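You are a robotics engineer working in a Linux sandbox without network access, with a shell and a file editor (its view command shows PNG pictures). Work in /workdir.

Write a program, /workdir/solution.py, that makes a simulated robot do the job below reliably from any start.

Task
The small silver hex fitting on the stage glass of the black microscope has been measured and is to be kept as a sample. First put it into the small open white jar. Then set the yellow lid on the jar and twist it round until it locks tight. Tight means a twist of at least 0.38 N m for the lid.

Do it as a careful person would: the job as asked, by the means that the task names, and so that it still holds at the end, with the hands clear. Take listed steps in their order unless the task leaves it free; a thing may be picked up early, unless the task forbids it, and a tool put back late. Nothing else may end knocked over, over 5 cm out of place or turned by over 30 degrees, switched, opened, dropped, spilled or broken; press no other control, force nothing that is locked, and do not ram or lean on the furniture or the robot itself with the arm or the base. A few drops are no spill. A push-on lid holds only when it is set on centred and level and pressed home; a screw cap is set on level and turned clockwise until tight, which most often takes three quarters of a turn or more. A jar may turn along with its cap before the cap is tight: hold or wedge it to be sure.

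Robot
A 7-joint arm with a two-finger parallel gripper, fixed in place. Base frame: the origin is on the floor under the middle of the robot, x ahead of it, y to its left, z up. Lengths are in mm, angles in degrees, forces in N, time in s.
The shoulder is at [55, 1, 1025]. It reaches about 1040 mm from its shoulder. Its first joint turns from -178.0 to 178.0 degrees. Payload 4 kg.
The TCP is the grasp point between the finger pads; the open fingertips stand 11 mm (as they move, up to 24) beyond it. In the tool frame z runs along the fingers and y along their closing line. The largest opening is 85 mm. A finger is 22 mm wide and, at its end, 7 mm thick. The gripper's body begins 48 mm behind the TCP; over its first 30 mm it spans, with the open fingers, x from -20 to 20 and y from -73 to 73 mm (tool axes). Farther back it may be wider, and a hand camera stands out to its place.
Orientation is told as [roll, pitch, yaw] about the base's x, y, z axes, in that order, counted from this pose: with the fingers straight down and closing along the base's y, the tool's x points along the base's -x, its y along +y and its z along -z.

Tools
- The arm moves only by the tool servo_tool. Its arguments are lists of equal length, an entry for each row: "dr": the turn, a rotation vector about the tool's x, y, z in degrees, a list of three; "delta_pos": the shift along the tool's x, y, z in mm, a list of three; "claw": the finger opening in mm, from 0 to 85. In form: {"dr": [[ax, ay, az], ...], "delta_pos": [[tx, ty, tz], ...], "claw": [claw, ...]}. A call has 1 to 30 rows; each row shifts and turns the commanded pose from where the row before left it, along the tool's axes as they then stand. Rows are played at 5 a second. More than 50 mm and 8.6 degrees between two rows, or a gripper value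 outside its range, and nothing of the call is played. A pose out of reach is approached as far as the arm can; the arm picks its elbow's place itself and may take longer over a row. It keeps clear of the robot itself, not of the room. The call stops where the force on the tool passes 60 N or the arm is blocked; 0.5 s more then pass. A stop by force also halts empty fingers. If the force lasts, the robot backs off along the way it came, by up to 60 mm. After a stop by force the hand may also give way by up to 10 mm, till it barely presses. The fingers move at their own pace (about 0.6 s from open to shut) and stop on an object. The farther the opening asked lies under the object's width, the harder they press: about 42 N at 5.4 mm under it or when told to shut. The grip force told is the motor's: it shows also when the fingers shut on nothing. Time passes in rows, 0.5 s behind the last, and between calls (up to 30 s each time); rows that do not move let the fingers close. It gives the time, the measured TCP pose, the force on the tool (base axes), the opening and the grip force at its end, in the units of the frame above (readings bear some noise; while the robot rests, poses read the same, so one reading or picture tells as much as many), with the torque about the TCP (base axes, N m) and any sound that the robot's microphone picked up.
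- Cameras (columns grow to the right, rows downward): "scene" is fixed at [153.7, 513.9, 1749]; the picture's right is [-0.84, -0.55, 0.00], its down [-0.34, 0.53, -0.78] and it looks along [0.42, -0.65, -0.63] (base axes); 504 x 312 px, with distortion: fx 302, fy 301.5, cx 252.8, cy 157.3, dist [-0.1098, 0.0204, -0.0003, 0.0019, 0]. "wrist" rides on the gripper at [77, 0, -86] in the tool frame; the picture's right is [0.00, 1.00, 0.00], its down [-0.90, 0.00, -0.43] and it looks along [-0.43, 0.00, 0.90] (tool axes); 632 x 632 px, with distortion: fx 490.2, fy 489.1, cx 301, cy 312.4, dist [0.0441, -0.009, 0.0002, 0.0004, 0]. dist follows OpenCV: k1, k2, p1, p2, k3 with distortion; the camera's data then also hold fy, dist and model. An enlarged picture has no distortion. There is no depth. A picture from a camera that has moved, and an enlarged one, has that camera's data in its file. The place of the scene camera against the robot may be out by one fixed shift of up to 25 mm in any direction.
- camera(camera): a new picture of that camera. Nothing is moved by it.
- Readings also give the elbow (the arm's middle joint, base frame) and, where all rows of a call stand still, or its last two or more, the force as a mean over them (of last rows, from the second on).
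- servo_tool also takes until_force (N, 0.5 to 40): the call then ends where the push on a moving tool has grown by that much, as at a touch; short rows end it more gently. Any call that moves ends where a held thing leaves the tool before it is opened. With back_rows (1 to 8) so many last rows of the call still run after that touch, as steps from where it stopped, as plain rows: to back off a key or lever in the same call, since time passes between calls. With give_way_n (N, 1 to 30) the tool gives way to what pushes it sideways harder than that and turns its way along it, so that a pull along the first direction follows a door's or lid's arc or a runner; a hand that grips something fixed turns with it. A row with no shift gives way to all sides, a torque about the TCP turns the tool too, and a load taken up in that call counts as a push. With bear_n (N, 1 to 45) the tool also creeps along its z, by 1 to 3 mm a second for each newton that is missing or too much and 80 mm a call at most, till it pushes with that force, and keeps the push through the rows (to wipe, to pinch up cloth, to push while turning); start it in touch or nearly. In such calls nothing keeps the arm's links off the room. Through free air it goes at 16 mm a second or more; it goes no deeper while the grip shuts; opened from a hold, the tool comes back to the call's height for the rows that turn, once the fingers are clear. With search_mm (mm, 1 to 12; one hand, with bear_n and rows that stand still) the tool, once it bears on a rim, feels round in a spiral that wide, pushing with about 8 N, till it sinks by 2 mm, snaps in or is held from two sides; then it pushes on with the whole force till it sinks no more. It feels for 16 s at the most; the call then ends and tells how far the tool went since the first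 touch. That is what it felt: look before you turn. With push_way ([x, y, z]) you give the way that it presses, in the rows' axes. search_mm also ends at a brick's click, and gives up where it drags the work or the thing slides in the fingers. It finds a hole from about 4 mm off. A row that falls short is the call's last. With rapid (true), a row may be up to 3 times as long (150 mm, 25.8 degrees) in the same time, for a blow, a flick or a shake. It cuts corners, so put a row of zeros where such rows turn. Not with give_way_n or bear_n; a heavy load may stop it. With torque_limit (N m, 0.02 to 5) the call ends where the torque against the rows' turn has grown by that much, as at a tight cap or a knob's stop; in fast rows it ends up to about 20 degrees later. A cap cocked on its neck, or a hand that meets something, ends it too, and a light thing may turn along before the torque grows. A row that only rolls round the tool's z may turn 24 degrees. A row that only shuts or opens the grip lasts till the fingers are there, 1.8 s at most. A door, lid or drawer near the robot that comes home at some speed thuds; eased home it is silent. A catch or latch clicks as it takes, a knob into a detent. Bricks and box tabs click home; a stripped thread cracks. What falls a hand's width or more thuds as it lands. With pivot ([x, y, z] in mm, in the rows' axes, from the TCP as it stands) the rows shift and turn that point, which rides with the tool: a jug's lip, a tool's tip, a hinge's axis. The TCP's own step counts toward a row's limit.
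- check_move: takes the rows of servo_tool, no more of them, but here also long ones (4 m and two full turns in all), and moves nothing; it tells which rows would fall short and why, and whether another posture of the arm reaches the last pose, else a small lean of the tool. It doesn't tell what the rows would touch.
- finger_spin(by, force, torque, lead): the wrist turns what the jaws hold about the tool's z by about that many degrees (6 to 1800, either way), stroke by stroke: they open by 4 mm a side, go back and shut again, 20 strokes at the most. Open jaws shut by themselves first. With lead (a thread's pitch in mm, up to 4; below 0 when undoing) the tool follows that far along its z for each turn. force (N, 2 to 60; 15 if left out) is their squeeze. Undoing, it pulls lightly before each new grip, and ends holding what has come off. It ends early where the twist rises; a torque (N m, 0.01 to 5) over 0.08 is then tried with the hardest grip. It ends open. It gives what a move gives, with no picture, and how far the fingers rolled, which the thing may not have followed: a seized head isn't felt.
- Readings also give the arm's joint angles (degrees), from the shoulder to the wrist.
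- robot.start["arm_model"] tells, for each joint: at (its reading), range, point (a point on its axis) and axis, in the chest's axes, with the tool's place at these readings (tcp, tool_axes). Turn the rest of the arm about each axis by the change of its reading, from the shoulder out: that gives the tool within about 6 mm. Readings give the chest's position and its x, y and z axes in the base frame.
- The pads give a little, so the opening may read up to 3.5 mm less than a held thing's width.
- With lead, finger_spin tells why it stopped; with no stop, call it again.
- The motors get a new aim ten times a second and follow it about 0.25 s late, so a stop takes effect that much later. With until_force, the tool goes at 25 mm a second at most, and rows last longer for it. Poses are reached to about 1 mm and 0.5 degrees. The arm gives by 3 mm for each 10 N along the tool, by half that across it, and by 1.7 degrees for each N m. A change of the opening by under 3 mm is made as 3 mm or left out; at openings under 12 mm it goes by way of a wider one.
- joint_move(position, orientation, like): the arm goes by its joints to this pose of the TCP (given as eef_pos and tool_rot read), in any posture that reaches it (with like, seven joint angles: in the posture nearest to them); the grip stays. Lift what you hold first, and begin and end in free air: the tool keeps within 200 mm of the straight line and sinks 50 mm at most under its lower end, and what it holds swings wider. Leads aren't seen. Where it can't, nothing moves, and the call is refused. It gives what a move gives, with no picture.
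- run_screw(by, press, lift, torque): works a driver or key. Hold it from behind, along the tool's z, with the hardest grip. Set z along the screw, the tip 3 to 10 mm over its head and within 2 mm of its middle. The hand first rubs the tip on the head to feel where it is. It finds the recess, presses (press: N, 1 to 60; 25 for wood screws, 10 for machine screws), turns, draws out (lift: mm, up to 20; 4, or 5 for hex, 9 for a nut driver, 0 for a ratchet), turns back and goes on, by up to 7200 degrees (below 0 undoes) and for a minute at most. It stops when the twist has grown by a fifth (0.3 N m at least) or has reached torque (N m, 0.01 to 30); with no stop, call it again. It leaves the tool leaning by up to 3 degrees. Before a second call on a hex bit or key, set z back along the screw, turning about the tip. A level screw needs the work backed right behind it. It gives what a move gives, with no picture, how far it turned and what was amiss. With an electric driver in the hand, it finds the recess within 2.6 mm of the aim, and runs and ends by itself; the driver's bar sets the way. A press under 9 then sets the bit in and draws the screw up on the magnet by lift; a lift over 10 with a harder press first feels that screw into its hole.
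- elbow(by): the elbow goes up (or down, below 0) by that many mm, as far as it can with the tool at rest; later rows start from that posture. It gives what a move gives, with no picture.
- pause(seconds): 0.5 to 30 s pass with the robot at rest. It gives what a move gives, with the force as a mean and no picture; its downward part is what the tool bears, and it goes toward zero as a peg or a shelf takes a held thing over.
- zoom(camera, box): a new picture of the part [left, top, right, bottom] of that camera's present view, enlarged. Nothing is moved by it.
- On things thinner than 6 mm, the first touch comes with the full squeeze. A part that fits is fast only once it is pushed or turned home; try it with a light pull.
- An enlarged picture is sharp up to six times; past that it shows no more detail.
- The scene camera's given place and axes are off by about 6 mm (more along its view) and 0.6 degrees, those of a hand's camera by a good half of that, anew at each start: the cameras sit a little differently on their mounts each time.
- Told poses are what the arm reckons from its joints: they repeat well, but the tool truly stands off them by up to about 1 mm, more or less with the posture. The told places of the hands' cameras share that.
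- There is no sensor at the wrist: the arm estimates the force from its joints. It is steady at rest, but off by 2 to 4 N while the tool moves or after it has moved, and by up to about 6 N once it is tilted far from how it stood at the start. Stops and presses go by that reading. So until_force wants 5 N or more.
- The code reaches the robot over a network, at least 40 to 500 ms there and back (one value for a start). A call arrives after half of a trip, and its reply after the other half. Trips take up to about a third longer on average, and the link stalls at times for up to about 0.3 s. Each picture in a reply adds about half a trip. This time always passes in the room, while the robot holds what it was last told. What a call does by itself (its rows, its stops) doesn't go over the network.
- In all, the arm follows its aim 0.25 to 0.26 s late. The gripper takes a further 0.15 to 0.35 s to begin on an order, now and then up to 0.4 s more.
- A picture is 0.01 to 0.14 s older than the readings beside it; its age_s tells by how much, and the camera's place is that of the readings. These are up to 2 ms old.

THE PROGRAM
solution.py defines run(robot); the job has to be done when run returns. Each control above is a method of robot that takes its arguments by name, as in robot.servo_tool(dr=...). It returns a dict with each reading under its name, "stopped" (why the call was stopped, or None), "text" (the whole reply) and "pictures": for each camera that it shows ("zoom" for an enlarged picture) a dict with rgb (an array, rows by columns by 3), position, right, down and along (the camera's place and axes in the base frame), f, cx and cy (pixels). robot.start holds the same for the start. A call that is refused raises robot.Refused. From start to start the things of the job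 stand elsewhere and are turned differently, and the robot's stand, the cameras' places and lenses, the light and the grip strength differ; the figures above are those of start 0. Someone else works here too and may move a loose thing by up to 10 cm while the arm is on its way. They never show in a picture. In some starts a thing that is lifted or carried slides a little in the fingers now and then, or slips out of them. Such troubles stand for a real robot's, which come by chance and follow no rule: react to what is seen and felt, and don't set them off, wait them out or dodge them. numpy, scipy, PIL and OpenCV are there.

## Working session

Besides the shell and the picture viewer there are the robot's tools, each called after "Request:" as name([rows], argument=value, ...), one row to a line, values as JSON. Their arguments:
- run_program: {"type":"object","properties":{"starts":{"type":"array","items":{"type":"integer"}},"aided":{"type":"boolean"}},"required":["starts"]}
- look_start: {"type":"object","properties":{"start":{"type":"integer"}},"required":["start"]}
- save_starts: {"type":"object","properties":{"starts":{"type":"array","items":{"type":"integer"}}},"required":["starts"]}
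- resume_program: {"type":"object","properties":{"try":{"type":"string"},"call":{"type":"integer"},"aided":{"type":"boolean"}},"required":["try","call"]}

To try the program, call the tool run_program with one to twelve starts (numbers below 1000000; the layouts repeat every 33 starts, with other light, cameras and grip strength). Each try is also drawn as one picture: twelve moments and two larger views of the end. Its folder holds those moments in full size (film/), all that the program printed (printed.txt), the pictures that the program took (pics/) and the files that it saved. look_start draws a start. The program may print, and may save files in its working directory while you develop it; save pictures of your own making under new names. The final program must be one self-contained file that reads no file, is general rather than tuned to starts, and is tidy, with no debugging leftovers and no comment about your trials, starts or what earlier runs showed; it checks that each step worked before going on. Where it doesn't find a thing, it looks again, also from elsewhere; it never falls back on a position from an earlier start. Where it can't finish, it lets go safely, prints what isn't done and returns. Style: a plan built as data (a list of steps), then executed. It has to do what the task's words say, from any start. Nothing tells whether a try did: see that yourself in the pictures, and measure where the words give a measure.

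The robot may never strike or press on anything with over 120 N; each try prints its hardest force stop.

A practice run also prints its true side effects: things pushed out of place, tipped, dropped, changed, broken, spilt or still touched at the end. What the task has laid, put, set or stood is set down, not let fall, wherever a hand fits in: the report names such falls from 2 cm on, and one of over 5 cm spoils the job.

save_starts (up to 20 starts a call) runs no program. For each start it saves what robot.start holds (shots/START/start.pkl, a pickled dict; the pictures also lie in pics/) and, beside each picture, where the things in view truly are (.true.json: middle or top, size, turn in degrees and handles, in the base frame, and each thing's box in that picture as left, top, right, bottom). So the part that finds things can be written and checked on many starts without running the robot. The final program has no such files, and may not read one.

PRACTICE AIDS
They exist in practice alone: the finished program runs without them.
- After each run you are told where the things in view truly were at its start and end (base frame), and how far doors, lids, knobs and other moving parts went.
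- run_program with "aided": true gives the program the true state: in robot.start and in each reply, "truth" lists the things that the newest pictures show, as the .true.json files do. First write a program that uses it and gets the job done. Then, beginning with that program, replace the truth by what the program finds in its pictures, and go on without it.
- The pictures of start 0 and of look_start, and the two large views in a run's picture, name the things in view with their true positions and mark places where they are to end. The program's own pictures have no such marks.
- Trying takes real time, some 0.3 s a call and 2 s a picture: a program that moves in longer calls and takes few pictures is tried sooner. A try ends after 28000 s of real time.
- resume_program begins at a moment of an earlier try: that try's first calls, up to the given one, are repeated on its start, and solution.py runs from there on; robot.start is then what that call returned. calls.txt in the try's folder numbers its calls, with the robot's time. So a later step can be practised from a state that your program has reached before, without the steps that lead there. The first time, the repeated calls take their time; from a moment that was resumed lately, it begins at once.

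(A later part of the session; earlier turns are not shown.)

```bash
cd /workdir; sed -n 560,1100p solution.py
```

```text
def find_glass(view, shoulder):
    """The microscope's frame, from the light square of glass on the black stage; or None."""
    pane = at_level(grid((0, 0), (55, 55), (27.5, 27.5)), GLASS_Z)
    wings = at_level(grid((0, 0), (100, 195), (20, 15)), GLASS_Z)
    wings = wings[abs(wings[:, 1]) > 125]

    def light(shape, places):
        return view.sample(view.light, placed(shape, places))

    def contrast(places):
        glass, black = light(pane, places), light(square(97, GLASS_Z, 6), places)
        spread = sum(average(abs(part - average(part)[:, None])) for part in (glass, black))
        return average(glass, 0.7) - average(black, 0.7) - 1.5 * spread

    place, score = search(contrast, (*shoulder[:2], 0), (1000, 1000, 45), (20, 20, 15))
    place = fit_glass(view, place, 28, 45) if score > 0.12 else None
    if place is None:
        return None
    ahead = bearing(at(place, 0) - shoulder)
    ways = np.array([(*place[:2], ahead + wrap(place[2] + turn - ahead, 180)) for turn in (0, 90)])
    tone = np.nanmedian(light(square(97, GLASS_Z, 6), ways))
    unlike_stage = np.nan_to_num(average(np.minimum(abs(light(wings, ways) - tone), 0.7), 0.2), nan=0.3)
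    way = ways[np.argmin(unlike_stage + 0.004 * abs(ways[:, 2] - ahead))]
    return Site(way[:2], way[2])


def find_jar(view, near, reach):
    """The middle of the open jar's rim, from the white rim, the dark mouth and the orange band; or None."""
    facing = bearing(view.position - near)
    front = circle(1.0, 24)[np.cos(np.radians(np.arange(24) * 15 - facing)) > 0.2]

    def ring(image, radius, places, count=24):
        return view.sample(image, placed(circle(radius, count) + UP * RIM_Z, places))

    def looks(places):
        mouth = average(ring(view.light, 19.5, places)) - average(ring(view.light, 11, places, 8))
        band = average(view.sample(view.yellow, placed(front * 22.5 + UP * (RIM_Z - 14), places)))
        band = band - average(ring(view.yellow, 16, places, 8))
        return np.minimum(mouth, 2.5 * band)

    def rim(places):
        top = ring(view.light, 19.5, places, 60)
        return average(np.clip(2 * top - ring(view.light, 17.3, places, 60) - ring(view.light, 21.7, places, 60),
                               -0.8, 0.8), 0.3)

    places = grid(near[:2], (reach, reach), (2.5, 2.5)).reshape(-1, 2)
    fits = [search(rim, place, (5, 5), (0.8, 0.8), 2) for place in peaks(places, looks(places), 5, 10)]
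    place, sharpness = max(fits, key=lambda fit: fit[1], default=(None, 0))
    return at(place, RIM_Z) if sharpness > 0.5 else None


def lid_outline(view, middles, axis, width):
    """How sharply yellow ends at the outline of a lid with this axis, for each of these middles."""
    across = unit(np.cross(axis, view.axes[:, 0]))
    out = circle(1.0, 48) @ np.array([across, np.cross(axis, across), axis])
    facing = out @ (view.position - middles.mean(0)) > LID_R
    bottom, top = LID_R * out - LID_H / 2 * axis, (LID_R - 1) * out + LID_H / 2 * axis
    edge = middles[:, None] + np.where(facing[:, None], bottom, top)
    inside, outside = (view.sample(view.yellow, edge + out * d) for d in (-width, width))
    return average(np.clip(inside - outside, -0.7, 0.7), 0.35)


def find_lid(view, near, reach, top):
    """The middle of the lid, lying level with its top at this height; or None."""
    def disc(places):
        inside = view.sample(view.yellow, placed(np.vstack([circle(17, 8), circle(7, 3)]) + UP * top, places))
        return average(np.minimum(inside, 0.8), 0.7)

    def outline(width):
        return lambda places: lid_outline(view, at_level(places, top - LID_H / 2), UP, width)

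    place, yellow = search(disc, near[:2], (reach, reach), (5, 5))
    place, _ = search(outline(4), place, (20, 20), (2, 2))
    place, sharpness = search(outline(1.2), place, (4, 4), (0.8, 0.8), 2)
    return at(place, top - LID_H / 2) if yellow > 0.5 and sharpness > 0.3 else None


def fitting_edges(sight):
    """Points on the edges of an upright fitting that are seen from this direction, and the ways along the edges."""
    corners, side = circle(HEX_R, 6), unit(np.cross(UP, sight) + 1e-6) * STUB_R
    lines = [(corners[k - 1] + z * UP, corners[k] + z * UP) for k in range(6) for z in (0, HEX_H)]
    lines += [(corner, corner + HEX_H * UP) for corner in corners]
    lines += [(s * side + z * UP, s * side + (z + 9) * UP) for s in (-1, 1) for z in (HEX_H, HEX_H + 9)]
    points = [a + (b - a) * t for a, b in lines for t in (0.2, 0.4, 0.6, 0.8)]
    along = [b - a for a, b in lines for _ in range(4)]
    for radius, z, count in ((STUB_R - 0.3, FITTING_H, 24), (BORE_R, FITTING_H, 12), (STUB_R, HEX_H, 20)):
        points += list(circle(radius, count) + z * UP)
        along += list(np.cross(UP, circle(1, count)))
    ray = np.array(points)[:, None] + np.arange(1, 36)[:, None] * sight
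    flats = (ray @ (circle(1, 12)[1::2]).T).max(-1)
    radius, z = np.hypot(ray[..., 0], ray[..., 1]), ray[..., 2]
    solid = (z > 0.2) & ((flats < 12.7) & (z < HEX_H - 0.2) | (radius < STUB_R - 0.5) & (z < FITTING_H - 0.2))
    return np.array(points)[~solid.any(1)], np.array(along)[~solid.any(1)]


def fitting_faces(sight):
    """Points on the flat faces of an upright fitting that are turned toward this direction."""
    faces = [(UP, circle(7.3, 12) + FITTING_H * UP), (-UP, np.vstack([circle(9, 12), circle(4, 6)]))]
    faces += [(out, [13 * out + aside * np.cross(UP, out) + z * UP for aside in (-3, 0, 3) for z in (4, 7)])
              for out in circle(1, 12)[1::2]]
    return np.vstack([points for out, points in faces if out @ sight > 0.35])


def fitting_likeness(view, pose):
    """A score for places of a fitting near this pose: the picture has edges along its edges, and none on its faces."""
    sight = unit(view.position - pose.p) @ pose.R
    (points, along), faces = fitting_edges(sight), fitting_faces(sight)
    points, faces = ((part - UP * FITTING_H / 2) @ pose.R.T for part in (points, faces))
    runs = view.project(pose.p + points + 0.1 * along @ pose.R.T) - view.project(pose.p + points)
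    expected = -np.exp(2j * np.arctan2(runs[:, 1], runs[:, 0]))

    def likeness(middles):
        on_edges, on_faces = (view.sample(view.edges, middles[:, None] + part) for part in (points, faces))
        return np.nan_to_num((on_edges / expected).real).mean(1) - 0.3 * np.nan_to_num(abs(on_faces), nan=0.5).mean(1)

    return likeness


def fit_fitting(view, tilt, heading, near, reach, step, refinements=0):
    """The best score and pose of a fitting that rests so near this place."""
    axes, z = turned(UP * heading) @ turned((0, tilt, 0)) @ turned(UP * 30), near[2] + RESTS[tilt]
    likeness = fitting_likeness(view, Pose(at(near, z), axes))
    place, score = search(lambda places: likeness(at_level(places, z)), near[:2], (reach, reach), (step, step),
                          refinements)
    return score, Pose(at(place, z), axes)


def match_fitting(view, near, reach):
    """The best score and pose of the fitting's middle, as it stands or lies on the level of near."""
    ways = [(tilt, heading) for tilt in RESTS for heading in range(0, 360 if tilt % 180 else 60, 20)]
    rough = [(*fit_fitting(view, *way, near, reach, 2.0), *way) for way in ways]
    return max((fit_fitting(view, tilt, heading + turn, at(pose.p, near[2]), 2.4, 0.8, 1)
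                for _, pose, tilt, heading in sorted(rough, key=lambda fit: -fit[0])[:3] for turn in (-8, -4, 0, 4, 8)),
               key=lambda fit: fit[0])


def find_fitting(view, near, reach):
    """The fitting's pose in a near view, or None."""
    score, pose = match_fitting(view, near, reach)
    return pose if score > 0.33 else None


def pick_out_fitting(view, places):
    """The fitting's pose at one of these many places, trying those with the finest detail first; or None."""
    promise = view.sample(gaussian_filter(view.detail(0.8, 1.6), 6), places + UP * FITTING_H / 2)
    colour, best = np.ptp(np.log(view.picture["rgb"] + 10.0), axis=2), (0.35, None)
    for place in peaks(places, promise, 14, 16):
        score, pose = match_fitting(view, place, 14)
        if score > best[0] and average(view.sample(colour, pose.p + circle(8) @ view.axes.T)) < 0.28:
            best = score, pose
        if best[0] > 0.45:
            break
    return best[1]


def find_held_lid(view, expected):
    """The pose of the lid's middle between the fingers, where it may have slid or swung; or None."""
    plane, fits = view.hand.R[:, [0, 2]].T, []
    for swing in range(-24, 25, 2):
        axes = turned(view.hand.R[:, 1] * swing) @ expected.R

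        def outline(width):
            return lambda shifts: lid_outline(view, expected.p + shifts @ plane, axes[:, 2], width)

        shift, _ = search(outline(1.5), (0, 0), (12, 12), (1, 1))
        shift, score = search(outline(0.6), shift, (2, 2), (0.4, 0.4))
        fits.append((score - 0.01 * abs(swing) - 0.01 * np.linalg.norm(shift),
                     Pose(expected.p + shift @ plane, axes)))
    score, pose = max(fits, key=lambda fit: fit[0])
    return pose if score > 0.2 else None


def find_held_fitting(view, expected):
    """The fitting's pose between the fingers, where it may have swung or slid down; or None."""
    hand, fits = view.hand, []
    ways = turned(UP * heading_of(hand.R)).T
    for swing in range(-24, 25, 2):
        pose = spun(expected, hand.p + 15 * hand.R[:, 2], swing, hand.R[:, 1])
        likeness = fitting_likeness(view, pose)

        def fit(shifts):
            return likeness(pose.p + shifts @ ways) - 0.025 * np.hypot(*shifts.T[:2]) - 0.012 * abs(shifts[:, 2])

        shift, score = search(fit, (0, 0, -4), (4, 1, 5), (0.5, 0.5, 1))
        fits.append((score - 0.004 * abs(swing), shifted(pose, shift @ ways)))
    score, pose = max(fits, key=lambda fit: fit[0])
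    return pose if score > 0.12 else None


def find_jar_below(view, near):
    """The middle of the jar's rim under what the hand holds, from the rim's near side and the band there; or None."""
    front = np.array([toward(bearing(view.position - near) + a) for a in range(-60, 61, 4)])

    def arc(image, places, radius, drop=0):
        return view.sample(image, placed(front * radius + UP * (RIM_Z - drop), places))

    def rim(width):
        return lambda places: average(np.clip(arc(view.light, places, MOUTH_R + width)
                                              - arc(view.light, places, MOUTH_R - width), -1.5, 1.5), 0.3)

    place, _ = search(rim(1.5), near[:2], (8, 8), (1, 1))
    place, sharpness = search(rim(0.6), place, (3, 3), (0.3, 0.3))
    band = np.nanmax([0, *(average(arc(view.yellow, place[None], 22.5, drop), 0.2)[0] for drop in range(10, 19))])
    return at(place, RIM_Z) if sharpness > 0.2 and band > 0.3 else None


def jar_is_filled(view, rim):
    """Whether something shows through the jar's mouth, against its plain floor."""
    floor = at_level(grid(rim[:2], (20, 20), (1, 1)), COUNTER_Z + 4)
    mouth = floor + (view.position - floor) * (RIM_Z - floor[0, 2]) / (view.position[2] - floor[0, 2])
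    seen = (np.hypot(*(floor - rim)[:, :2].T) < 19) & (np.hypot(*(mouth - rim)[:, :2].T) < MOUTH_R - 4)
    edges = np.nanpercentile(view.sample(view.detail(1.5, 4), floor[seen]), 95)
    return bool(edges > 0.07)


def fingertip_pixels(views):
    """The tips of the open fingers, which show alike in all views: their places in the tool frame, and pixels."""
    view, light = views[0], np.mean([view.light for view in views], axis=0)
    hand, half = view.hand, view.gap / 2 - 0.3
    edges = np.array([((9.5, half + y, 10), (1, 0, 1)) for y in (1, 1.5, 2, 3.5, 5)]
                     + [((x, half, 11), (0, -1, 0)) for x in range(-6, 7, 3)]
                     + [((-10.7, half, z), (0, -1, 0)) for z in range(-14, 3, 4)]
                     + [((10.7, half + 1.6, z), (0, 1, 0)) for z in range(-14, 3, 4)])
    points, to_light = np.moveaxis(np.vstack([edges, edges * (1, -1, 1)]), 1, 0)

    def pixels(points, errors):
        """Each row of errors is a shift of the fingers and their turn about the tool's z."""
        skew = np.radians(errors[:, None, 3:]) * np.cross(UP, points)
        return view.project(hand.p + (points + errors[:, None, :3] + skew) @ hand.R.T)

    def contrast(width):
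        def score(errors):
            bright, dark = (map_coordinates(light, pixels(points + d * to_light, errors).T[::-1], order=1)
                            for d in (width, -width))
            return np.clip(bright - dark, -0.9, 0.9).mean(0)
        return score

    error, _ = search(contrast(0.9), np.zeros(4), (14, 14, 18, 0), (1, 1, 1, 1))
    error, _ = search(contrast(0.3), error, (2, 1.2, 2.4, 2), (0.4, 0.3, 0.4, 0.4), 2)
    tips = np.array([(0, -half, 10), (0, half, 10)])
    return tips, pixels(tips, error[None])[0]


def mount_error(views, centre):
    """The wrist camera's error on its mount, from the fingertips and from how the counter's grain shifts
    between the views; or None."""
    spots = grid(centre[:2], (200, 200), (1, 1))
    ground = at_level(spots, COUNTER_Z).reshape(*spots.shape[:2], 3)
    maps = [view.sample(view.light - gaussian_filter(view.light, 12), ground) for view in views]
    pairs = []
    for (i, first), (j, second) in itertools.combinations(enumerate(maps), 2):
        ours, theirs = [], []
        for r, c in itertools.product(range(32, 370, 24), repeat=2):
            patch, field = first[r - 16:r + 17, c - 16:c + 17], second[r - 30:r + 31, c - 30:c + 31]
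            if np.isnan(patch).any() or np.isnan(field).any():
                continue
            match = cv2.matchTemplate(field, patch, cv2.TM_CCOEFF_NORMED)
            a, b = np.unravel_index(match.argmax(), match.shape)
            if match[a, b] > 0.7 and 0 < a < 28 and 0 < b < 28:
                shift = [(lo - hi) / (2 * (lo + hi - 2 * peak)) for lo, peak, hi in
                         (match[a - 1:a + 2, b], match[a, b - 1:b + 2])]
                ours.append(ground[r, c])
                theirs.append(ground[r, c] + (a - 14 + shift[0], b - 14 + shift[1], 0))
        if len(ours) >= 8:
            pairs.append((views[i], views[i].project(np.array(ours)), views[j], views[j].project(np.array(theirs))))

    def misfit(errors):
        """The errors are those of the mount and, last, of the counter's height as the arm reckons it."""
        for view in views:
            view.remount(errors[:6])
        z = COUNTER_Z + errors[6]
        gaps = np.concatenate([(a.on_level(u, z) - b.on_level(v, z))[:, :2].ravel() for a, u, b, v in pairs])
        fingers = 5 * np.mean([view.project(view.hand.p + tips @ view.hand.R.T) - pixels for view in views], 0).ravel()
        return np.concatenate([np.tanh(gaps / 3) * 3 * np.sqrt(1600 / len(gaps)), fingers,
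                               errors * (0.5, 0.5, 0.5, 4, 4, 4, 2)])

    if len(pairs) < 3:
        return None
    tips, pixels = fingertip_pixels(views)
    fit = least_squares(misfit, np.zeros(7), x_scale=(1, 1, 1, 0.2, 0.2, 0.2, 1))
    return fit.x[:6] if np.median(abs(misfit(fit.x))) < 1.0 else None


def hand_at(point, heading, tilt, beyond=14.0):
    """The pose that has this point between the fingers, so far beyond the TCP."""
    R = tool(heading, tilt)
    return Pose(point - beyond * R[:, 2], R)


def drawn_back(pose, back, up=0.0):
    return shifted(pose, UP * up - toward(heading_of(pose.R)) * back)


def withdrawn(pose, back, up=0.0):
    return shifted(pose, UP * up - pose.R[:, 2] * back)


def lowest(pose, opening, reach=np.inf):
    """The height of the hand's lowest point within this reach of the TCP."""
    points = hand_points(opening)
    return (pose.p + points[np.linalg.norm(points, axis=1) < reach] @ pose.R.T)[:, 2].min()


def is_lying(fitting):
    return abs(fitting.R[2, 2]) < 0.7


class Rover:
    """Gets the hand about the microscope, and looks."""

    def __init__(self, robot):
        self.robot, self.arm = robot, Arm(robot)
        self.kinematics = self.arm.kinematics
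        self.site = self.jar = self.held = None
        self.mount, self.refused, self.unreached = np.zeros(6), [], []
        self.searches, self.vain_searches = Counter(), 0

    def look(self):
        self.arm.rest()
        return View(self.robot.camera(camera="wrist")["pictures"]["wrist"], self.arm.pose, self.arm.gap, self.mount)

    def has_slipped(self):
        return self.held is not None and self.arm.gap < self.held.gap - 6

    def check_hold(self):
        if self.has_slipped():
            raise Setback(f"the {self.held.name} has slipped from the fingers")

    def azimuth(self, point):
        return bearing(point - self.kinematics.shoulder)

    def gaps(self, poses, opening, floor, things=(), postures=None):
        """The rows of gaps round the hand at these poses, and one for the arm."""
        postures = map(self.kinematics.posture, poses) if postures is None else postures
        arm = self.site.distance(np.array([self.kinematics.links(joints) for joints in postures])).min(1) - ARM_R
        return np.vstack([self.site.clearance(poses, opening, floor, things), arm])

    def merit(self, poses, opening, floor=0.0, things=()):
        """Up to 1 where these poses are easy for the arm and leave room round it; below 0 where they fail."""
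        if any(is_near(poses[0], goal, 20, 12) for goal in self.unreached):
            return -1
        ease = min(map(self.kinematics.ease, poses))
        return ease if ease < 0 else min(ease, (self.gaps(poses, opening, floor, things).min() - 3) / 17)

    def best(self, plans, opening, floor=0.0, things=()):
        """The best of these plans, each a cost and a list of poses."""
        rated = [(self.merit(poses, opening, floor, things), cost, poses) for cost, poses in plans]
        rated = [(merit - cost, poses) for merit, cost, poses in rated if merit > 0]
        if not rated:
            raise Setback("there is no room for the hand")
        return max(rated, key=lambda plan: plan[0])[1]

    def vantage(self, target, distance, aside, tilt):
        """A pose that aims the camera at the target, from about this side and tilt."""
        plans = []
        for turn, lean in itertools.product(range(-60, 61, 15), range(-20, 41, 10)):
            R = tool(self.azimuth(target) + aside + turn, tilt + lean)
            pose = Pose(target - R @ (CAMERA + distance * CAMERA_AIM), R)
            plans.append((0.004 * abs(turn) + 0.012 * abs(lean), [pose]))
        return self.best(plans, 85, CLUTTER_Z + 15)[0]

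    def hub(self, azimuth, tilt):
        """A pose near the robot and high up, clear of the mast, and of the microscope wherever that stands."""
        wrist, R = at(self.kinematics.shoulder + toward(max(azimuth, -10)) * 100, 1450), tool(azimuth, tilt)
        return Pose(wrist + self.kinematics.hand_length * R[:, 2], R)

    def is_clear(self, poses, postures):
        """Whether the arm has room on this way; near its ends, about as much as there will do."""
        jar = [] if self.jar is None else [self.jar + UP * 15 * bool(self.held)]
        gaps = self.gaps(poses, self.arm.opening, CLUTTER_Z, jar, postures)
        gone = np.cumsum([0] + [np.linalg.norm(b.p - a.p) for a, b in zip(poses, poses[1:])])
        enough = np.minimum(gaps[:, :1] + 0.08 * gone, gaps[:, -1:] + 0.08 * (gone[-1] - gone))
        return np.all(gaps > np.minimum(25, enough - 3))

    def can_swing(self, start, end):
        """Whether turning the joints evenly takes the arm on a clear way, and not one that the robot has refused."""
        postures = np.linspace(start, end, 20 + int(abs(end - start).max() / 8))
        return (not any(np.allclose((start, end), way, atol=8) for way in self.refused)
                and self.is_clear([self.kinematics.pose(joints) for joints in postures], postures))

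    def can_move(self, start, end):
        """Whether the straight way between two poses is clear, and easy for the arm."""
        path = [start] + between(start, end, 20, 7)
        postures = np.array([self.kinematics.posture(pose) for pose in path])
        return (min(map(self.kinematics.ease, path[1:])) > 0 and abs(np.diff(postures[:, 3:], axis=0)).max() < 25
                and self.is_clear(path, postures))

    def waypoints(self, goal, tilts, places):
        """The present pose, poses in free air with these tilts at these places, and the goal."""
        ends = self.arm.pose, goal
        poses = [withdrawn(end, back, up) for end in ends for back, up in ((0, 70), (0, 200), (70, 0), (140, 50))]
        for place in itertools.starmap(self.site.point, itertools.product(*places)):
            poses += [Pose(place, tool(self.azimuth(place) + turn, tilt))
                      for tilt in tilts for turn in (-90, -45, 0, 60)]
        poses = [pose for pose in poses if self.merit([pose], 85, CLUTTER_Z) > 0.15
                 and self.site.clearance([pose], self.arm.opening).min() > 12]
        return [ends[0], *poses, goal]

    def route(self, poses, passable):
        """The cheapest way by some of these poses from the first to the last, or None; a load is kept low and back
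        from the counter's edge."""
        joints = np.array([self.arm.joints] + [self.kinematics.posture(pose) for pose in poses[1:]])
        points = np.array([pose.p for pose in poses])
        hazard = self.site.hazard(np.linspace(points[:, None], points, 12)).mean(0) if self.held else 0
        lengths = np.linalg.norm(points[:, None] - points, axis=-1)
        costs = 40 + abs(joints[:, None] - joints).max(-1) + (0.3 + 30 * hazard) * lengths
        chain = cheapest_chain(costs, lambda a, b: passable(poses[a], poses[b], joints[a], joints[b]))
        return chain and [poses[k] for k in chain]

    def swing_to(self, goal):
        """Try to reach a pose by the joints; tells whether that worked."""
        poses = self.waypoints(goal, (10, 50), ((-340, -170, 0), (-40, 160, 340), (1070, 1240)))
        way = self.route(poses, lambda _, __, start, end: self.can_swing(start, end))
        for pose in way or ():
            start, end = self.arm.joints, self.kinematics.posture(pose)
            try:
                for joints in self.kinematics.stages(start, end)[:-1]:
                    self.arm.swing(self.kinematics.pose(joints), joints)
                self.arm.swing(pose)
            except self.robot.Refused:
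                self.refused.append((start, end))
                return False
        return bool(way)

    def go(self, goal):
        """Bring the hand round the microscope to a pose in free air: by the joints if it is empty, else straight."""
        if self.held or not self.swing_to(goal):
            poses = self.waypoints(goal, (tilt_of(goal.R), 25), ((-220, -110, -20), (-40, 140, 310), (1040, 1205)))
            way = self.route(poses, lambda start, end, *_: self.can_move(start, end))
            if way is None:
                self.unreached.append(goal)
                raise Setback("there is no clear way for the arm")
            self.arm.move(*way)

    def seek(self, name, find, targets):
        """Look for a thing round one target after the other, and then round each from other sides."""
        if not self.held:
            self.arm.grip(85)
        self.searches[name] += 1
        as_held = tilt_of(self.arm.pose.R)
        for aside, target in itertools.product(np.roll((35, -80, -25), self.searches[name]), targets):
            tilt = as_held if self.held else 65 if target[2] >= GLASS_Z else 15
            try:
                self.go(self.vantage(target, 270, aside, tilt))
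            except Setback:
                self.check_hold()
                continue
            found = find(self.look(), target, 220)
            if found is not None:
                return found
        self.vain_searches += 1
        raise Setback(f"the {name} is not to be seen")


def find_loose_lid(view, near, reach):
    return find_lid(view, near, reach, COUNTER_Z + LID_H)


def find_capped_jar(view, near, reach):
    lid = find_lid(view, near, reach, CAPPED_Z)
    return None if lid is None else at(lid, RIM_Z)


class Job(Rover):
    """The steps of the job, and what is known of the things: None for one that has to be looked for."""

    def __init__(self, robot):
        super().__init__(robot)
        self.lid = self.fitting = self.home = self.overview = None
        self.last_seen, self.tried = {}, []
        self.calibrated = self.held_well = self.carried = self.filled = self.capped = self.threaded = False
        self.firm_twists, self.edge_push = 0, np.linalg.norm(EDGE_FORCE)

    @property
    def tight(self):
        return self.threaded and self.firm_twists >= 3

    # The workplace

    def find_microscope(self):
        self.arm.move(Pose(at(self.arm.pose.p, max(self.arm.pose.p[2], 1200)), self.arm.pose.R))
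        shoulder, aside = self.kinematics.shoulder, (0, 7, -7)[self.searches["microscope"] % 3]
        self.searches["microscope"] += 1
        for azimuth in (-15, -55, 25, 65, -95, -35, 5, 45):
            self.arm.swing(self.hub(azimuth + aside, 65))
            first = find_glass(self.look(), shoulder)
            if not first:
                continue
            dip = np.degrees(np.arctan2(1410 - GLASS_Z, apart(first.origin, shoulder) - 330))
            self.arm.swing(self.hub(self.azimuth(first.origin), np.clip(108 - dip, 50, 75)))
            self.overview = self.look()
            second = find_glass(self.overview, shoulder)
            if second and apart(first.origin, second.origin) < 60:
                self.site = second
                return
        raise Setback("the microscope is not to be seen")

    def refit_site(self, view):
        """Place the microscope more exactly, if this view shows its glass."""
        place = fit_glass(view, (*self.site.origin[:2], self.site.yaw), 24, 3)
        if place is not None:
            self.site = Site(place[:2], place[2])

    def survey_counter(self):
        """Calibrate the wrist camera on the counter's grain, and note the jar and the lid if they show."""
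        centre, views = self.site.point(*COUNTER_SPOTS[0], COUNTER_Z), []
        for distance, aside, tilt in ((390, 0, 50), (300, -60, 35), (260, 0, 0), (300, 60, 15), (300, -110, 10)):
            with contextlib.suppress(Setback):
                self.go(self.vantage(centre, distance, aside, tilt))
                views.append(self.look())
        mount = mount_error(views, centre)
        if mount is None:
            raise Setback("the views of the counter do not agree")
        self.mount, self.calibrated = mount, True
        self.overview.remount(mount)
        self.refit_site(self.overview)
        for view in reversed(views):
            self.lid = find_loose_lid(view, centre, 280) if self.lid is None else self.lid
            self.jar = find_jar(view, centre, 280) if self.jar is None else self.jar

    def lose(self, name, place):
        """Note that a thing has to be looked for, first round this place."""
        self.last_seen[name] = self.site.below(place)
        setattr(self, name, None)

    def places_to_look(self, name, spots):
        first = [self.last_seen[name]] if name in self.last_seen else []
        return first + [self.site.below(self.site.point(x, y, GLASS_Z)) for x, y in spots]

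    def others(self, name):
        """Where the other loose things are."""
        things = {"jar": self.jar, "lid": None if self.capped else self.lid,
                  "fitting": None if self.filled or self.fitting is None else self.fitting.p}
        return [place for other, place in things.items() if other != name and place is not None]

    # Holding things

    def grasp_plan(self, point, heading, tilt, beyond=15.0, width=20):
        """The poses for taking a low thing at this point: looking from just behind, and hovering over the hold."""
        grasp, floor = hand_at(point, heading, tilt, beyond), self.site.below(point)[2]
        grasp = shifted(grasp, UP * max(0, floor + 1.5 - lowest(grasp, width), floor + 4 - lowest(grasp, 0)))
```

```bash
cd /workdir; sed -n 1100,1652p solution.py
```

```text
        grasp = shifted(grasp, UP * max(0, floor + 1.5 - lowest(grasp, width), floor + 4 - lowest(grasp, 0)))
        return [withdrawn(grasp, 55), shifted(grasp, UP * HOVER)]

    def jar_hides(self, place, pose):
        """Whether the jar is in the way of the wrist camera's look at this place, with the hand at this pose."""
        sight = np.linspace(place, pose.p + pose.R @ CAMERA, 20)
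        return any(apart(point, self.jar) < JAR_R + 6 for point in sight if point[2] < RIM_Z + 5)

    def approach(self, name, place, plans, opening):
        """Go to the first pose of the best plan to take a thing at this place, and tell the other poses. Plans
        count for less if the jar hides the thing from there, or if they have been tried in vain."""
        def doubt(pose):
            return 2 * self.jar_hides(place, pose) + 0.6 * sum(is_near(pose, other, 40, 25) for other in self.tried)

        first, *rest = self.best([(cost + doubt(poses[0]), poses) for cost, poses in plans], opening,
                                 things=self.others(name))
        self.tried.append(first)
        self.arm.grip(opening)
        self.go(first)
        return rest

    def take(self, name, thing, narrowest, widest):
        """Shut the fingers on a thing with this pose; they push it to the middle between them."""
        opening = self.arm.claw
        self.arm.grip(0)
        if not narrowest < self.arm.gap < widest:
            self.arm.grip(opening)
            self.lose(name, thing.p)
            raise Setback(f"the fingers did not shut on the {name}")
        across = self.arm.pose.R[:, 1]
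        centred = shifted(thing, across * (across @ (self.arm.pose.p - thing.p)))
        self.held, self.tried = Hold(name, self.arm.gap, self.arm.pose, centred), []

    def hold(self, thing):
        self.held = self.held._replace(hand=self.arm.pose, thing=thing)

    def holds(self, name):
        return self.held is not None and self.held.name == name

    @property
    def thing(self):
        """The pose of what the hand holds."""
        return moved_with(self.arm.pose, self.held.hand, self.held.thing)

    def release(self):
        self.arm.unload()
        self.arm.grip(min(85, self.held.gap + 15))
        self.held = None

    def put_aside(self):
        """Set what the hand holds down on a bare part of the counter, if possible so that it is easy to take again."""
        hand, thing, others, plans = self.arm.pose, self.thing, self.others(self.held.name), []
        spots = [self.site.point(x, y, COUNTER_Z + 30) for x in range(-160, -30, 40) for y in range(280, 440, 50)]
        for spot, turn, steeper in itertools.product(spots, range(-180, 180, 20), (0, 30)):
            down, laid = (spun(spun(shifted(pose, spot - thing.p), spot, -steeper, hand.R[:, 1]), spot, turn)
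                          for pose in (hand, thing))
            free = min([130] + [apart(spot, other) for other in others])
            cost = 0.002 * abs(turn) + 0.02 * steeper + 0.001 * apart(spot, thing.p) - 0.02 * free
            again = self.merit(next(self.fitting_plans(laid))[1], 38, things=others) if is_lying(laid) else 1
            plans.append((cost - 2 * min(again, 0.4), [shifted(down, UP * 70), down]))
        above, down = self.best(plans, 62, COUNTER_Z - 10, others)
        self.go(above)
        self.arm.move(down)
        self.let_go()

    def let_go(self):
        """Lower what the hand holds until it rests, open the fingers and draw them clear."""
        self.arm.feel(-UP * (self.thing.p[2] - self.site.below(self.thing.p)[2]))
        self.lose(self.held.name, self.thing.p)
        self.release()
        self.back_off()

    def back_off(self):
        arm = self.arm
        if self.site and self.gaps([arm.pose], arm.opening, CLUTTER_Z).min() < 15:
            away = shifted(arm.pose, UP * 30) if self.held else withdrawn(arm.pose, 50, 10)
            arm.play(between(arm.pose, away, 10, 7), until_force=15)

    def recover(self):
        """After a setback: ease the hand, note what it has lost, and get it clear."""
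        self.arm.unload()
        self.arm.play([self.arm.pose] * 5)
        if self.has_slipped():
            if self.jar is not None:
                self.lose("jar", self.jar)
            self.lose(self.held.name, self.thing.p)
            self.held = None
        if self.holds("jar"):
            self.let_go()
        self.back_off()

    def give_up(self):
        """Leave nothing in the hand, and the jar where it stood if that can be done."""
        with contextlib.suppress(Setback, self.robot.Refused):
            if self.held:
                self.put_aside()
            if self.carried and self.jar is not None:
                self.put_jar_back()
        self.recover()
        if self.held:
            self.let_go()

    # The jar

    def jar_in(self, view, near, reach):
        """The jar's place in a view, or None; notes whether the lid is on it."""
        for capped in (self.capped, not self.capped) if self.filled and not self.held else (self.capped,):
            found = (find_capped_jar if capped else find_jar)(view, near, reach)
            if found is not None:
                if self.capped and not capped:
                    self.lose("lid", found)
                self.capped, self.threaded = capped, self.threaded and capped
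                return found
        return None

    def locate_jar(self):
        self.jar = self.seek("jar", self.jar_in, self.places_to_look("jar", COUNTER_SPOTS))

    def spot_jar(self, view):
        """Update the jar's place from a near view; it is a setback if it is not about where it was. Its home is
        where it was first seen so."""
        found = self.jar_in(view, self.jar, 20)
        if found is None or apart(found, self.jar) > 15:
            self.lose("jar", self.jar)
            raise Setback("the jar is not where it was")
        self.jar = found
        if self.home is None:
            x, y, _ = self.site.local(found)
            self.home = self.site.point(max(x, COUNTER_EDGE + 42), max(y, BESIDE_BASE), RIM_Z)

    def jar_hold(self, place, heading, tilt):
        """The poses for taking the jar by its top at this place, or leaving it there: above, behind, at it, lifted."""
        pose = hand_at(at(place, JAR_GRIP_Z), heading, tilt)
        return [withdrawn(pose, 60, 50), withdrawn(pose, 60), pose, shifted(pose, UP * LIFT)]

    def room_to_hold(self, place):
        """The merit of the best steep hold on a jar at this place."""
        return max(self.merit(self.jar_hold(place, heading, JAR_TILTS[0]), 60) for heading in range(0, 360, 15))

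    def room_to_turn(self, place):
        """The merit of turning the hand round and round above a jar at this place."""
        poses = [Pose(at(place, z), tool(self.azimuth(place) + turn))
                 for turn in range(0, 360, 30) for z in (982, 1030)]
        return min(self.merit(poses[:2], 62), (self.site.clearance(poses, 62).min() - 3) / 17)

    def jar_way(self, place, tilt):
        """Holds on the jar all along a low way to this place, round the base and the cases; or None."""
        start, end = self.site.local(self.jar), self.site.local(place)
        corners = [np.minimum(start[:2], BARE), np.minimum(end[:2], BARE)]
        if min(start[1], end[1]) < BEFORE_BASE:
            corners[1:1] = [(LANE_X, y) for _, y in corners]
        corners = [self.jar, *(self.site.point(x, y, RIM_Z) for x, y in corners), place]
        spots = [self.jar] + [spot for a, b in zip(corners, corners[1:])
                              for spot in np.linspace(a, b, int(np.ceil(apart(a, b) / 25)) + 1)[1:]] + [place]
        headings = np.arange(-180, 180, 6)
        holds = [[self.jar_hold(spot, self.site.yaw + heading, tilt) for heading in headings] for spot in spots]
        merits = np.array([[self.merit(hold if k in (0, len(spots) - 1) else hold[-1:], 60) for hold in row]
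                           for k, row in enumerate(holds)])
        turns = abs(wrap(headings[:, None] - headings))
        picks = cheapest_picks(np.where(merits > 0, (1 - merits) ** 2 + 0.0002 * abs(headings), np.inf),
                               np.where(turns <= 18, 0.004 * turns, np.inf))
        return picks and [row[pick] for row, pick in zip(holds, picks)]

    def carry_jar(self, places, short=0.0):
        """Take the jar and carry it until it hangs above the first of these places that it can be brought to, or so
        far short of that on the way toward the wall."""
        way = next(filter(None, itertools.starmap(self.jar_way, itertools.product(places, JAR_TILTS))), None)
        if way is None:
            raise Setback("there is no clear way for the jar")
        (above, behind, grasp, _), planned = way[0], self.jar
        self.arm.grip(60)
        self.go(above)
        self.spot_jar(self.look())
        self.arm.move(behind, until_force=10)
        self.spot_jar(self.look())
        self.arm.settle(shifted(grasp, self.jar - planned), until_force=10)
        self.take("jar", Pose(at(self.jar, JAR_GRIP_Z), np.eye(3)), 38, 50)
        self.carried = True
        self.arm.move(shifted(self.arm.pose, UP * LIFT))
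        *poses, arrived, aligned = (hold[-1] for hold in way[1:])
        self.arm.move(*poses, *(shifted(pose, -short * self.site.axes[:, 0]) for pose in (arrived, aligned)))

    def lower_jar(self):
        touched = self.arm.feel(-UP * (LIFT + 10))
        self.check_hold()
        if not touched:
            raise Setback("the jar did not come to stand")

    def set_jar_down(self):
        self.lower_jar()
        self.jar = at(self.thing.p, RIM_Z)
        self.release()
        self.arm.move(withdrawn(self.arm.pose, 60))
        self.spot_jar(self.look())
        self.arm.move(shifted(self.arm.pose, UP * 50))

    def move_jar(self, places):
        self.carry_jar(places)
        self.set_jar_down()

    def has_room(self):
        if self.threaded:
            return self.tight or self.site.local(self.jar)[1] < BEFORE_BASE or self.room_to_hold(self.jar) > 0.2
        back_from_edge = self.filled or self.site.local(self.jar)[0] > COUNTER_EDGE + (55 if self.carried else 110)
        return self.holds("jar") or back_from_edge and self.room_to_turn(self.jar) > 0.2

    def make_room(self):
        """Stand the jar where the hand can turn above it, well back from the counter's edge."""
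        if self.held:
            self.put_aside()
            return
        places = [self.site.point(x, y, RIM_Z) for x in range(-190, -60, 25) for y in range(260, 420, 25)]
        others = [other for other in self.others("jar") if other[2] < CLUTTER_Z]

        def worth(place):
            free = min([200] + [apart(point, other) for point in np.linspace(self.jar, place, 12) for other in others])
            room = min(self.room_to_turn(place), (free - 55) / 60)
            return min(room, 0.35), room - 0.001 * apart(place, self.jar) - 15 * self.site.hazard(place + UP * 30)

        self.move_jar(sorted(places, key=worth, reverse=True)[:12:3])

    def mouth_plans(self, back, up):
        """Plans to bring what the hand holds to the jar's mouth, having seen that from so far behind and above."""
        for turn in range(-180, 180, 10):
            mouth = spun(standing(self.arm.pose, self.thing, self.jar), self.jar, turn)
            sight = drawn_back(mouth, back, up)
            yield 0.003 * abs(turn) + 5 * self.site.hazard(sight.p), [sight, shifted(mouth, UP * 30), mouth]

    def look_down_on_jar(self):
        """A picture of the jar from right above."""
        plans = []
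        for turn in range(-150, 151, 15):
            pose = Pose(at(self.jar, CAP_GRIP_Z), tool(self.azimuth(self.jar) + turn))
            plans.append((0.002 * abs(turn), [drawn_back(pose, 45, 47), shifted(pose, UP * 27), pose]))
        self.arm.grip(62)
        self.go(self.best(plans, 62)[0])
        view = self.look()
        self.spot_jar(view)
        return view

    # The fitting

    def fitting_in(self, view, near, reach):
        """The fitting's pose in a view of the stage or the counter, or None."""
        if near[2] >= GLASS_Z:
            self.refit_site(view)
        places = self.site.open_places(near, reach, view.position)
        for other in self.others("fitting"):
            places = places[np.linalg.norm(places + UP * 40 - other, axis=1) > 42]
        return pick_out_fitting(view, places)

    def locate_fitting(self):
        self.filled = "fitting" in self.last_seen and jar_is_filled(self.look_down_on_jar(), self.jar)
        if not self.filled:
            targets = self.places_to_look("fitting", FITTING_SPOTS) + list(at(self.jar, COUNTER_Z) + circle(80, 3))
            self.fitting = self.seek("fitting", self.fitting_in, targets)

    def fitting_plans(self, fitting):
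        """Plans to take the fitting by one end, so that the other can be lowered into the jar."""
        if is_lying(fitting):
            axis = fitting.R[:, 2]
            for tilt in (-30, -35, -25, -40, -45):
                yield 0.01 * abs(tilt + 30), self.grasp_plan(fitting.p + axis * FITTING_GRIP, bearing(axis), tilt)
            return
        for aside, tilt in itertools.product(range(-130, 91, 5), (45, 52, 58, 62, 66, 70, 73)):
            cost = 0.002 * abs(aside + 50) + 0.2 * (aside > 0) + 0.01 * abs(tilt - 62)
            yield cost, self.grasp_plan(fitting.p + UP * FITTING_GRIP, self.azimuth(fitting.p) + aside, tilt)

    def shifting_plans(self, fitting):
        """Plans to take the fitting anyhow by its middle; across its diagonal only as a last resort."""
        for turn, tilt, beyond in itertools.product(range(0, 360, 15), (0, 15, 30, 45, 58, 66), (14, 21)):
            askew = abs(wrap(turn, 90))
            cost = (is_lying(fitting) and askew > 15) + 0.01 * askew + 0.003 * abs(tilt - 30) + 0.02 * beyond
            yield cost, self.grasp_plan(fitting.p, bearing(fitting.R[:, 2] + fitting.R[:, 0] / 99) + turn, tilt, beyond)

    def grasp_fitting(self, plans, opening):
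        hover = self.approach("fitting", self.fitting.p, plans(self.fitting), opening)[0]
        hidden = self.jar_hides(self.fitting.p, self.arm.pose)
        seen = self.fitting if hidden else find_fitting(self.look(), self.site.below(self.fitting.p), 10)
        if seen is None or seen.R[:, 2] @ self.fitting.R[:, 2] < 0.9:
            self.lose("fitting", self.fitting.p)
            self.fitting = seen
            raise Setback("the fitting is not as it was")
        hover = min((poses[-1] for _, poses in plans(seen)),
                    key=lambda pose: np.linalg.norm(pose.p - hover.p) + np.linalg.norm(turn_between(pose.R, hover.R)))
        grasp = shifted(hover, -UP * HOVER)
        self.arm.move(withdrawn(grasp, 30), until_force=8)
        self.arm.settle(grasp, until_force=8)
        self.take("fitting", seen, 17, min(41, opening - 2))
        self.arm.move(hover)
        self.arm.move(withdrawn(self.arm.pose, 50))

    def fitting_is_handy(self):
        """Whether the fitting is held well by its end, or lies so that it can be taken there."""
        if self.held:
            return self.held_well
        return any(self.merit(poses, 38, things=self.others("fitting")) > 0.05
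                   for _, poses in self.fitting_plans(self.fitting))

    def shift_fitting(self):
        self.held_well = False
        if not self.held:
            self.grasp_fitting(self.shifting_plans, 50)
        self.put_aside()

    def take_fitting(self):
        self.held_well = True
        self.grasp_fitting(self.fitting_plans, 38)

    def aim_fitting(self):
        """Hold the fitting upright just over the mouth, by what shows of the two; tells whether the jar shows."""
        arm = self.arm
        for _ in range(5):
            hover = standing(arm.pose, self.thing, self.jar + UP * (FITTING_H / 2 + 16))
            if not 35 < tilt_of(hover.R) < 80:
                self.held_well = False
                raise Setback("the fitting has swung too far in the fingers")
            arm.settle(hover)
            view = self.look()
            self.check_hold()
            self.hold(find_held_fitting(view, self.thing) or self.thing)
            rim = find_jar_below(view, self.jar)
            if rim is None:
                return False
            self.jar = rim
            if apart(self.thing.p, rim) < 0.8 and angle(abs(self.thing.R[2, 2])) < 3:
                break
        return True

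    def bottle_fitting(self):
        """Lower the fitting into the mouth as far as the fingers can follow, and let it go."""
        arm = self.arm
        for _ in range(3):
            self.go(self.best(self.mouth_plans(90, 40), 22)[0])
            self.spot_jar(self.look())
            if self.aim_fitting() and not arm.feel(UP * (RIM_Z + 2 - lowest(arm.pose, 20, reach=60))):
                break
            self.check_hold()
            arm.move(shifted(arm.pose, UP * 30))
        else:
            self.held_well = False
            raise Setback("the fitting does not go through the jar's mouth")
        self.lose("fitting", self.thing.p)
        arm.grip(self.held.gap + 12)
        self.held = None
        arm.move(shifted(arm.pose, UP * 70), step=10)
        self.filled = jar_is_filled(self.look_down_on_jar(), self.jar)

    # The lid

    def locate_lid(self):
        self.lid = self.seek("lid", find_loose_lid, self.places_to_look("lid", COUNTER_SPOTS))

    def lid_plans(self):
        """Plans to take the lid: with the fingers straight down, or else leaning."""
        for turn, tilt in itertools.product(range(-180, 180, 15), (0, 20, 40)):
            cost = 0.002 * abs(turn) + 0.02 * tilt
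            grasp = shifted(self.grasp_plan(self.lid, self.azimuth(self.lid) + turn, tilt, width=47)[1], -UP * HOVER)
            yield cost, [drawn_back(withdrawn(grasp, 75), 25), withdrawn(grasp, 35), grasp]

    def take_lid(self):
        behind, grasp = self.approach("lid", self.lid, self.lid_plans(), 62)
        seen = find_loose_lid(self.look(), self.lid, 20)
        if seen is None or apart(seen, self.lid) > 15:
            self.lose("lid", self.lid)
            raise Setback("the lid is not where it was")
        self.arm.move(shifted(behind, seen - self.lid))
        self.arm.settle(shifted(grasp, seen - self.lid), until_force=8)
        self.take("lid", Pose(seen, np.eye(3)), 43, 50)
        self.arm.move(withdrawn(self.arm.pose, 60, 5))

    def jar_comes_along(self):
        """Whether the lid in the hand is on the jar's neck: lifted and shifted, it then comes to stand as high."""
        arm = self.arm
        arm.move(shifted(arm.pose, UP * LIFT), drawn_back(arm.pose, 50, LIFT), until_force=10)
        if not arm.feel(-UP * (LIFT + 6)):
            return False
        self.jar, self.carried = at(self.thing.p, RIM_Z), True
        return True

    def set_lid_on(self):
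        arm = self.arm
        self.go(self.best(self.mouth_plans(45, 43), 48)[0])
        view = self.look()
        self.check_hold()
        self.hold(find_held_lid(view, self.thing) or self.thing)
        self.spot_jar(view)
        arm.settle(standing(arm.pose, self.thing, self.jar + UP * (LID_H / 2 + 10)))
        touched = arm.feel(-UP * 27)
        if touched and self.thing.p[2] > RIM_Z + 2:
            arm.play([arm.pose] * 3, bear_n=10, search_mm=3)
        self.check_hold()
        if not touched or self.thing.p[2] > RIM_Z + 2 and not self.jar_comes_along():
            raise Setback("the lid does not go over the jar's neck")
        self.capped, self.held = True, self.held._replace(name="jar")
        if tilt_of(arm.pose.R) > 5:
            self.release()
            arm.move(withdrawn(arm.pose, 60))

    def roll(self, degrees, **options):
        """Turn the tool clockwise about its own axis."""
        start, rows = self.arm.pose, int(abs(degrees) / 15) + 1
        return self.arm.play([Pose(start.p, start.R @ turned(UP * degrees * k / rows)) for k in range(1, rows + 1)],
                             **options)

    def run_lid_down(self):
        """Turn the lid, stroke by stroke, until the jar turns along with it."""
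        arm, total = self.arm, 0
        if not self.held:
            self.look_down_on_jar()
            if not self.capped:
                raise Setback("the lid is not on the jar")
            arm.move(Pose(at(self.jar, 1005), arm.pose.R))
        while total < THREAD:
            if not self.held:
                self.roll(-np.clip(THREAD - total - 150 - arm.joints[6], 0, 160 - arm.joints[6]))
                arm.settle(Pose(at(self.jar, CAP_GRIP_Z), tool(heading_of(arm.pose.R))), until_force=8)
                self.take("jar", Pose(self.jar, np.eye(3)), 43, 50)
            stroke = min(arm.joints[6] + 160, THREAD - total)
            self.roll(stroke, bear_n=THREAD_PUSH)
            total += stroke
            self.jar = at(arm.pose.p, RIM_Z)
            self.release()
        self.threaded, self.firm_twists = True, 0
        arm.move(shifted(arm.pose, UP * 70))

    def is_wedged(self):
        x, y, _ = self.site.local(self.jar)
        return abs(x - (BASE_FRONT - JAR_R)) < 7 and -20 < y - WEDGE_Y < 8

    def wedge_jar(self):
        """Stand the jar against the front of the microscope's base."""
        self.carry_jar([self.site.point(BASE_FRONT - JAR_R, WEDGE_Y, RIM_Z)], short=12)
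        self.lower_jar()
        self.arm.move(shifted(self.arm.pose, UP * 4))
        if not self.arm.feel(self.site.axes[:, 0] * 24):
            raise Setback("the jar does not meet the base")
        self.set_jar_down()

    @property
    def edge(self):
        """The place on the lid's edge where a push toward the base turns it."""
        return at(self.jar, CAPPED_Z) - toward(self.site.yaw - EDGE_SIDE) * LID_R

    def edge_plans(self):
        """Plans to set the tips of the shut fingers there."""
        heading = self.site.yaw - EDGE_SIDE
        for roll in range(0, 61, 10):
            R = tool(heading, EDGE_SLOPE) @ turned(UP * roll)
            middle = Pose(self.edge - R[:, 2] * FINGERTIP, R)
            first, last = (shifted(middle, toward(heading + 90) * way) for way in EDGE_WAY)
            yield 0.01 * abs(roll - 40), [withdrawn(first, 60), last, first]

    def touch_edge(self):
        """Bring the shut fingers down on the lid's edge, and again farther in or out if the height of the touch
        shows that it is off the middle of their sloping tips; tells the force on the hand before the touch."""
        arm, touch = self.arm, self.best(self.edge_plans(), 1)[-1]
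        arm.grip(0)
        for _ in range(4):
            arm.settle(shifted(touch, UP * 7), until_force=8)
            arm.rest()
            tare = arm.force
            arm.feel(-UP * 19)
            too_low = touch.p[2] - 1 - arm.pose.p[2]
            if abs(too_low) < 2:
                return tare
            touch = shifted(touch, toward(self.site.yaw - EDGE_SIDE) * 0.6 * too_low)
        raise Setback("the fingers did not meet the lid's edge")

    def twist(self, tare):
        """Press the jar by its lid's edge into the corner between the counter and the base, then drive that edge
        along; tells the greatest twist about the jar's axis."""
        arm, start, tangent = self.arm, self.arm.pose.p, toward(self.site.yaw + 90 - EDGE_SIDE)
        goal, force, twist = self.site.axes @ unit(EDGE_FORCE), np.zeros(3), 0.0
        full = self.edge_push - max(0, tare @ goal)
        for stroke in (0, 0, 0, 0, *EDGE_STROKES):
            size, left = np.linalg.norm(force), np.ptp(EDGE_WAY) - (arm.pose.p - start) @ tangent
            if left < 3 or arm.pose.p[2] < start[2] - 4:
                break
            step = (tangent * min(stroke, left) + arm.pose.R[:, 2] * GIVE * (full - size) if stroke
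                    else GIVE * (force - goal * min(full, 0.8 * size + 22)))
            if arm.play(between(arm.pose, shifted(arm.pose, step), 4, 7)):
                self.edge_push -= 1
                raise Setback("the push on the lid's edge grew too hard")
            force, contact = arm.force - tare, (self.edge + arm.pose.p + arm.pose.R[:, 2] * FINGERTIP) / 2
            twist = max(twist, np.cross(toward(bearing(contact - self.jar)), force)[2] * LID_R / 1000)
        return twist

    def tighten_lid(self):
        arm = self.arm
        arm.grip(60)
        self.go(self.best(self.edge_plans(), 1)[0])
        self.spot_jar(self.look())
        if not self.is_wedged():
            raise Setback("the jar no longer stands against the base")
        twist = self.twist(self.touch_edge())
        arm.unload()
        arm.move(withdrawn(arm.pose, 60))
        arm.grip(60)
        self.spot_jar(self.look())
        print(f"The lid bore a twist of {twist:.2f} N m.")
        self.threaded = twist > TIGHT / 2
        self.firm_twists += twist > TIGHT * 1.1

    def is_home(self):
        return apart(self.jar, self.home) < 25

    def put_jar_back(self):
        """Stand the jar where it stood, by two holds if that is under the stage."""
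        if self.site.local(self.jar)[1] < BEFORE_BASE:
            steps = [self.home + self.site.axes[:, 1] * out for out in range(0, 101, 10)]
            self.move_jar([place for place in steps if self.room_to_hold(place) > 0.4] or steps[-1:])
        if not self.is_home():
            self.move_jar([self.home])


Step = namedtuple("Step", "name action done")

PLAN = [
    Step("find the microscope", Job.find_microscope, lambda job: job.site is not None),
    Step("survey the counter", Job.survey_counter, lambda job: job.calibrated),
    Step("find the jar", Job.locate_jar, lambda job: job.jar is not None),
    Step("find the lid", Job.locate_lid, lambda job: job.capped or job.lid is not None),
    Step("make room round the jar", Job.make_room, Job.has_room),
    Step("find the fitting", Job.locate_fitting, lambda job: job.filled or job.fitting is not None),
    Step("shift the fitting to where it can be taken", Job.shift_fitting,
         lambda job: job.filled or job.fitting_is_handy()),
    Step("take the fitting", Job.take_fitting, lambda job: job.filled or job.holds("fitting")),
    Step("put the fitting into the jar", Job.bottle_fitting, lambda job: job.filled),
    Step("take the lid", Job.take_lid, lambda job: job.capped or job.holds("lid")),
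    Step("set the lid on the jar", Job.set_lid_on, lambda job: job.capped),
    Step("run the lid down its thread", Job.run_lid_down, lambda job: job.threaded),
    Step("wedge the jar", Job.wedge_jar, lambda job: job.tight or job.is_wedged()),
    Step("twist the lid tight", Job.tighten_lid, lambda job: job.tight),
    Step("put the jar back", Job.put_jar_back, Job.is_home),
]


def run(robot):
    """Always take the first step whose result does not hold, so that what comes undone is done again."""
    job, attempts = Job(robot), Counter()
    while step := next((step for step in PLAN if not step.done(job)), None):
        attempts[step] += 1
        if attempts[step] > ATTEMPTS or job.vain_searches >= VAIN_SEARCHES:
            job.give_up()
            print("Not done: " + "; ".join(left.name for left in PLAN[PLAN.index(step):]) + ".")
            return
        try:
            step.action(job)
        except (Setback, robot.Refused) as setback:
            print(f"{step.name}: {setback}")
            job.recover()
    print("The fitting is in the jar and the lid is tight.")
```

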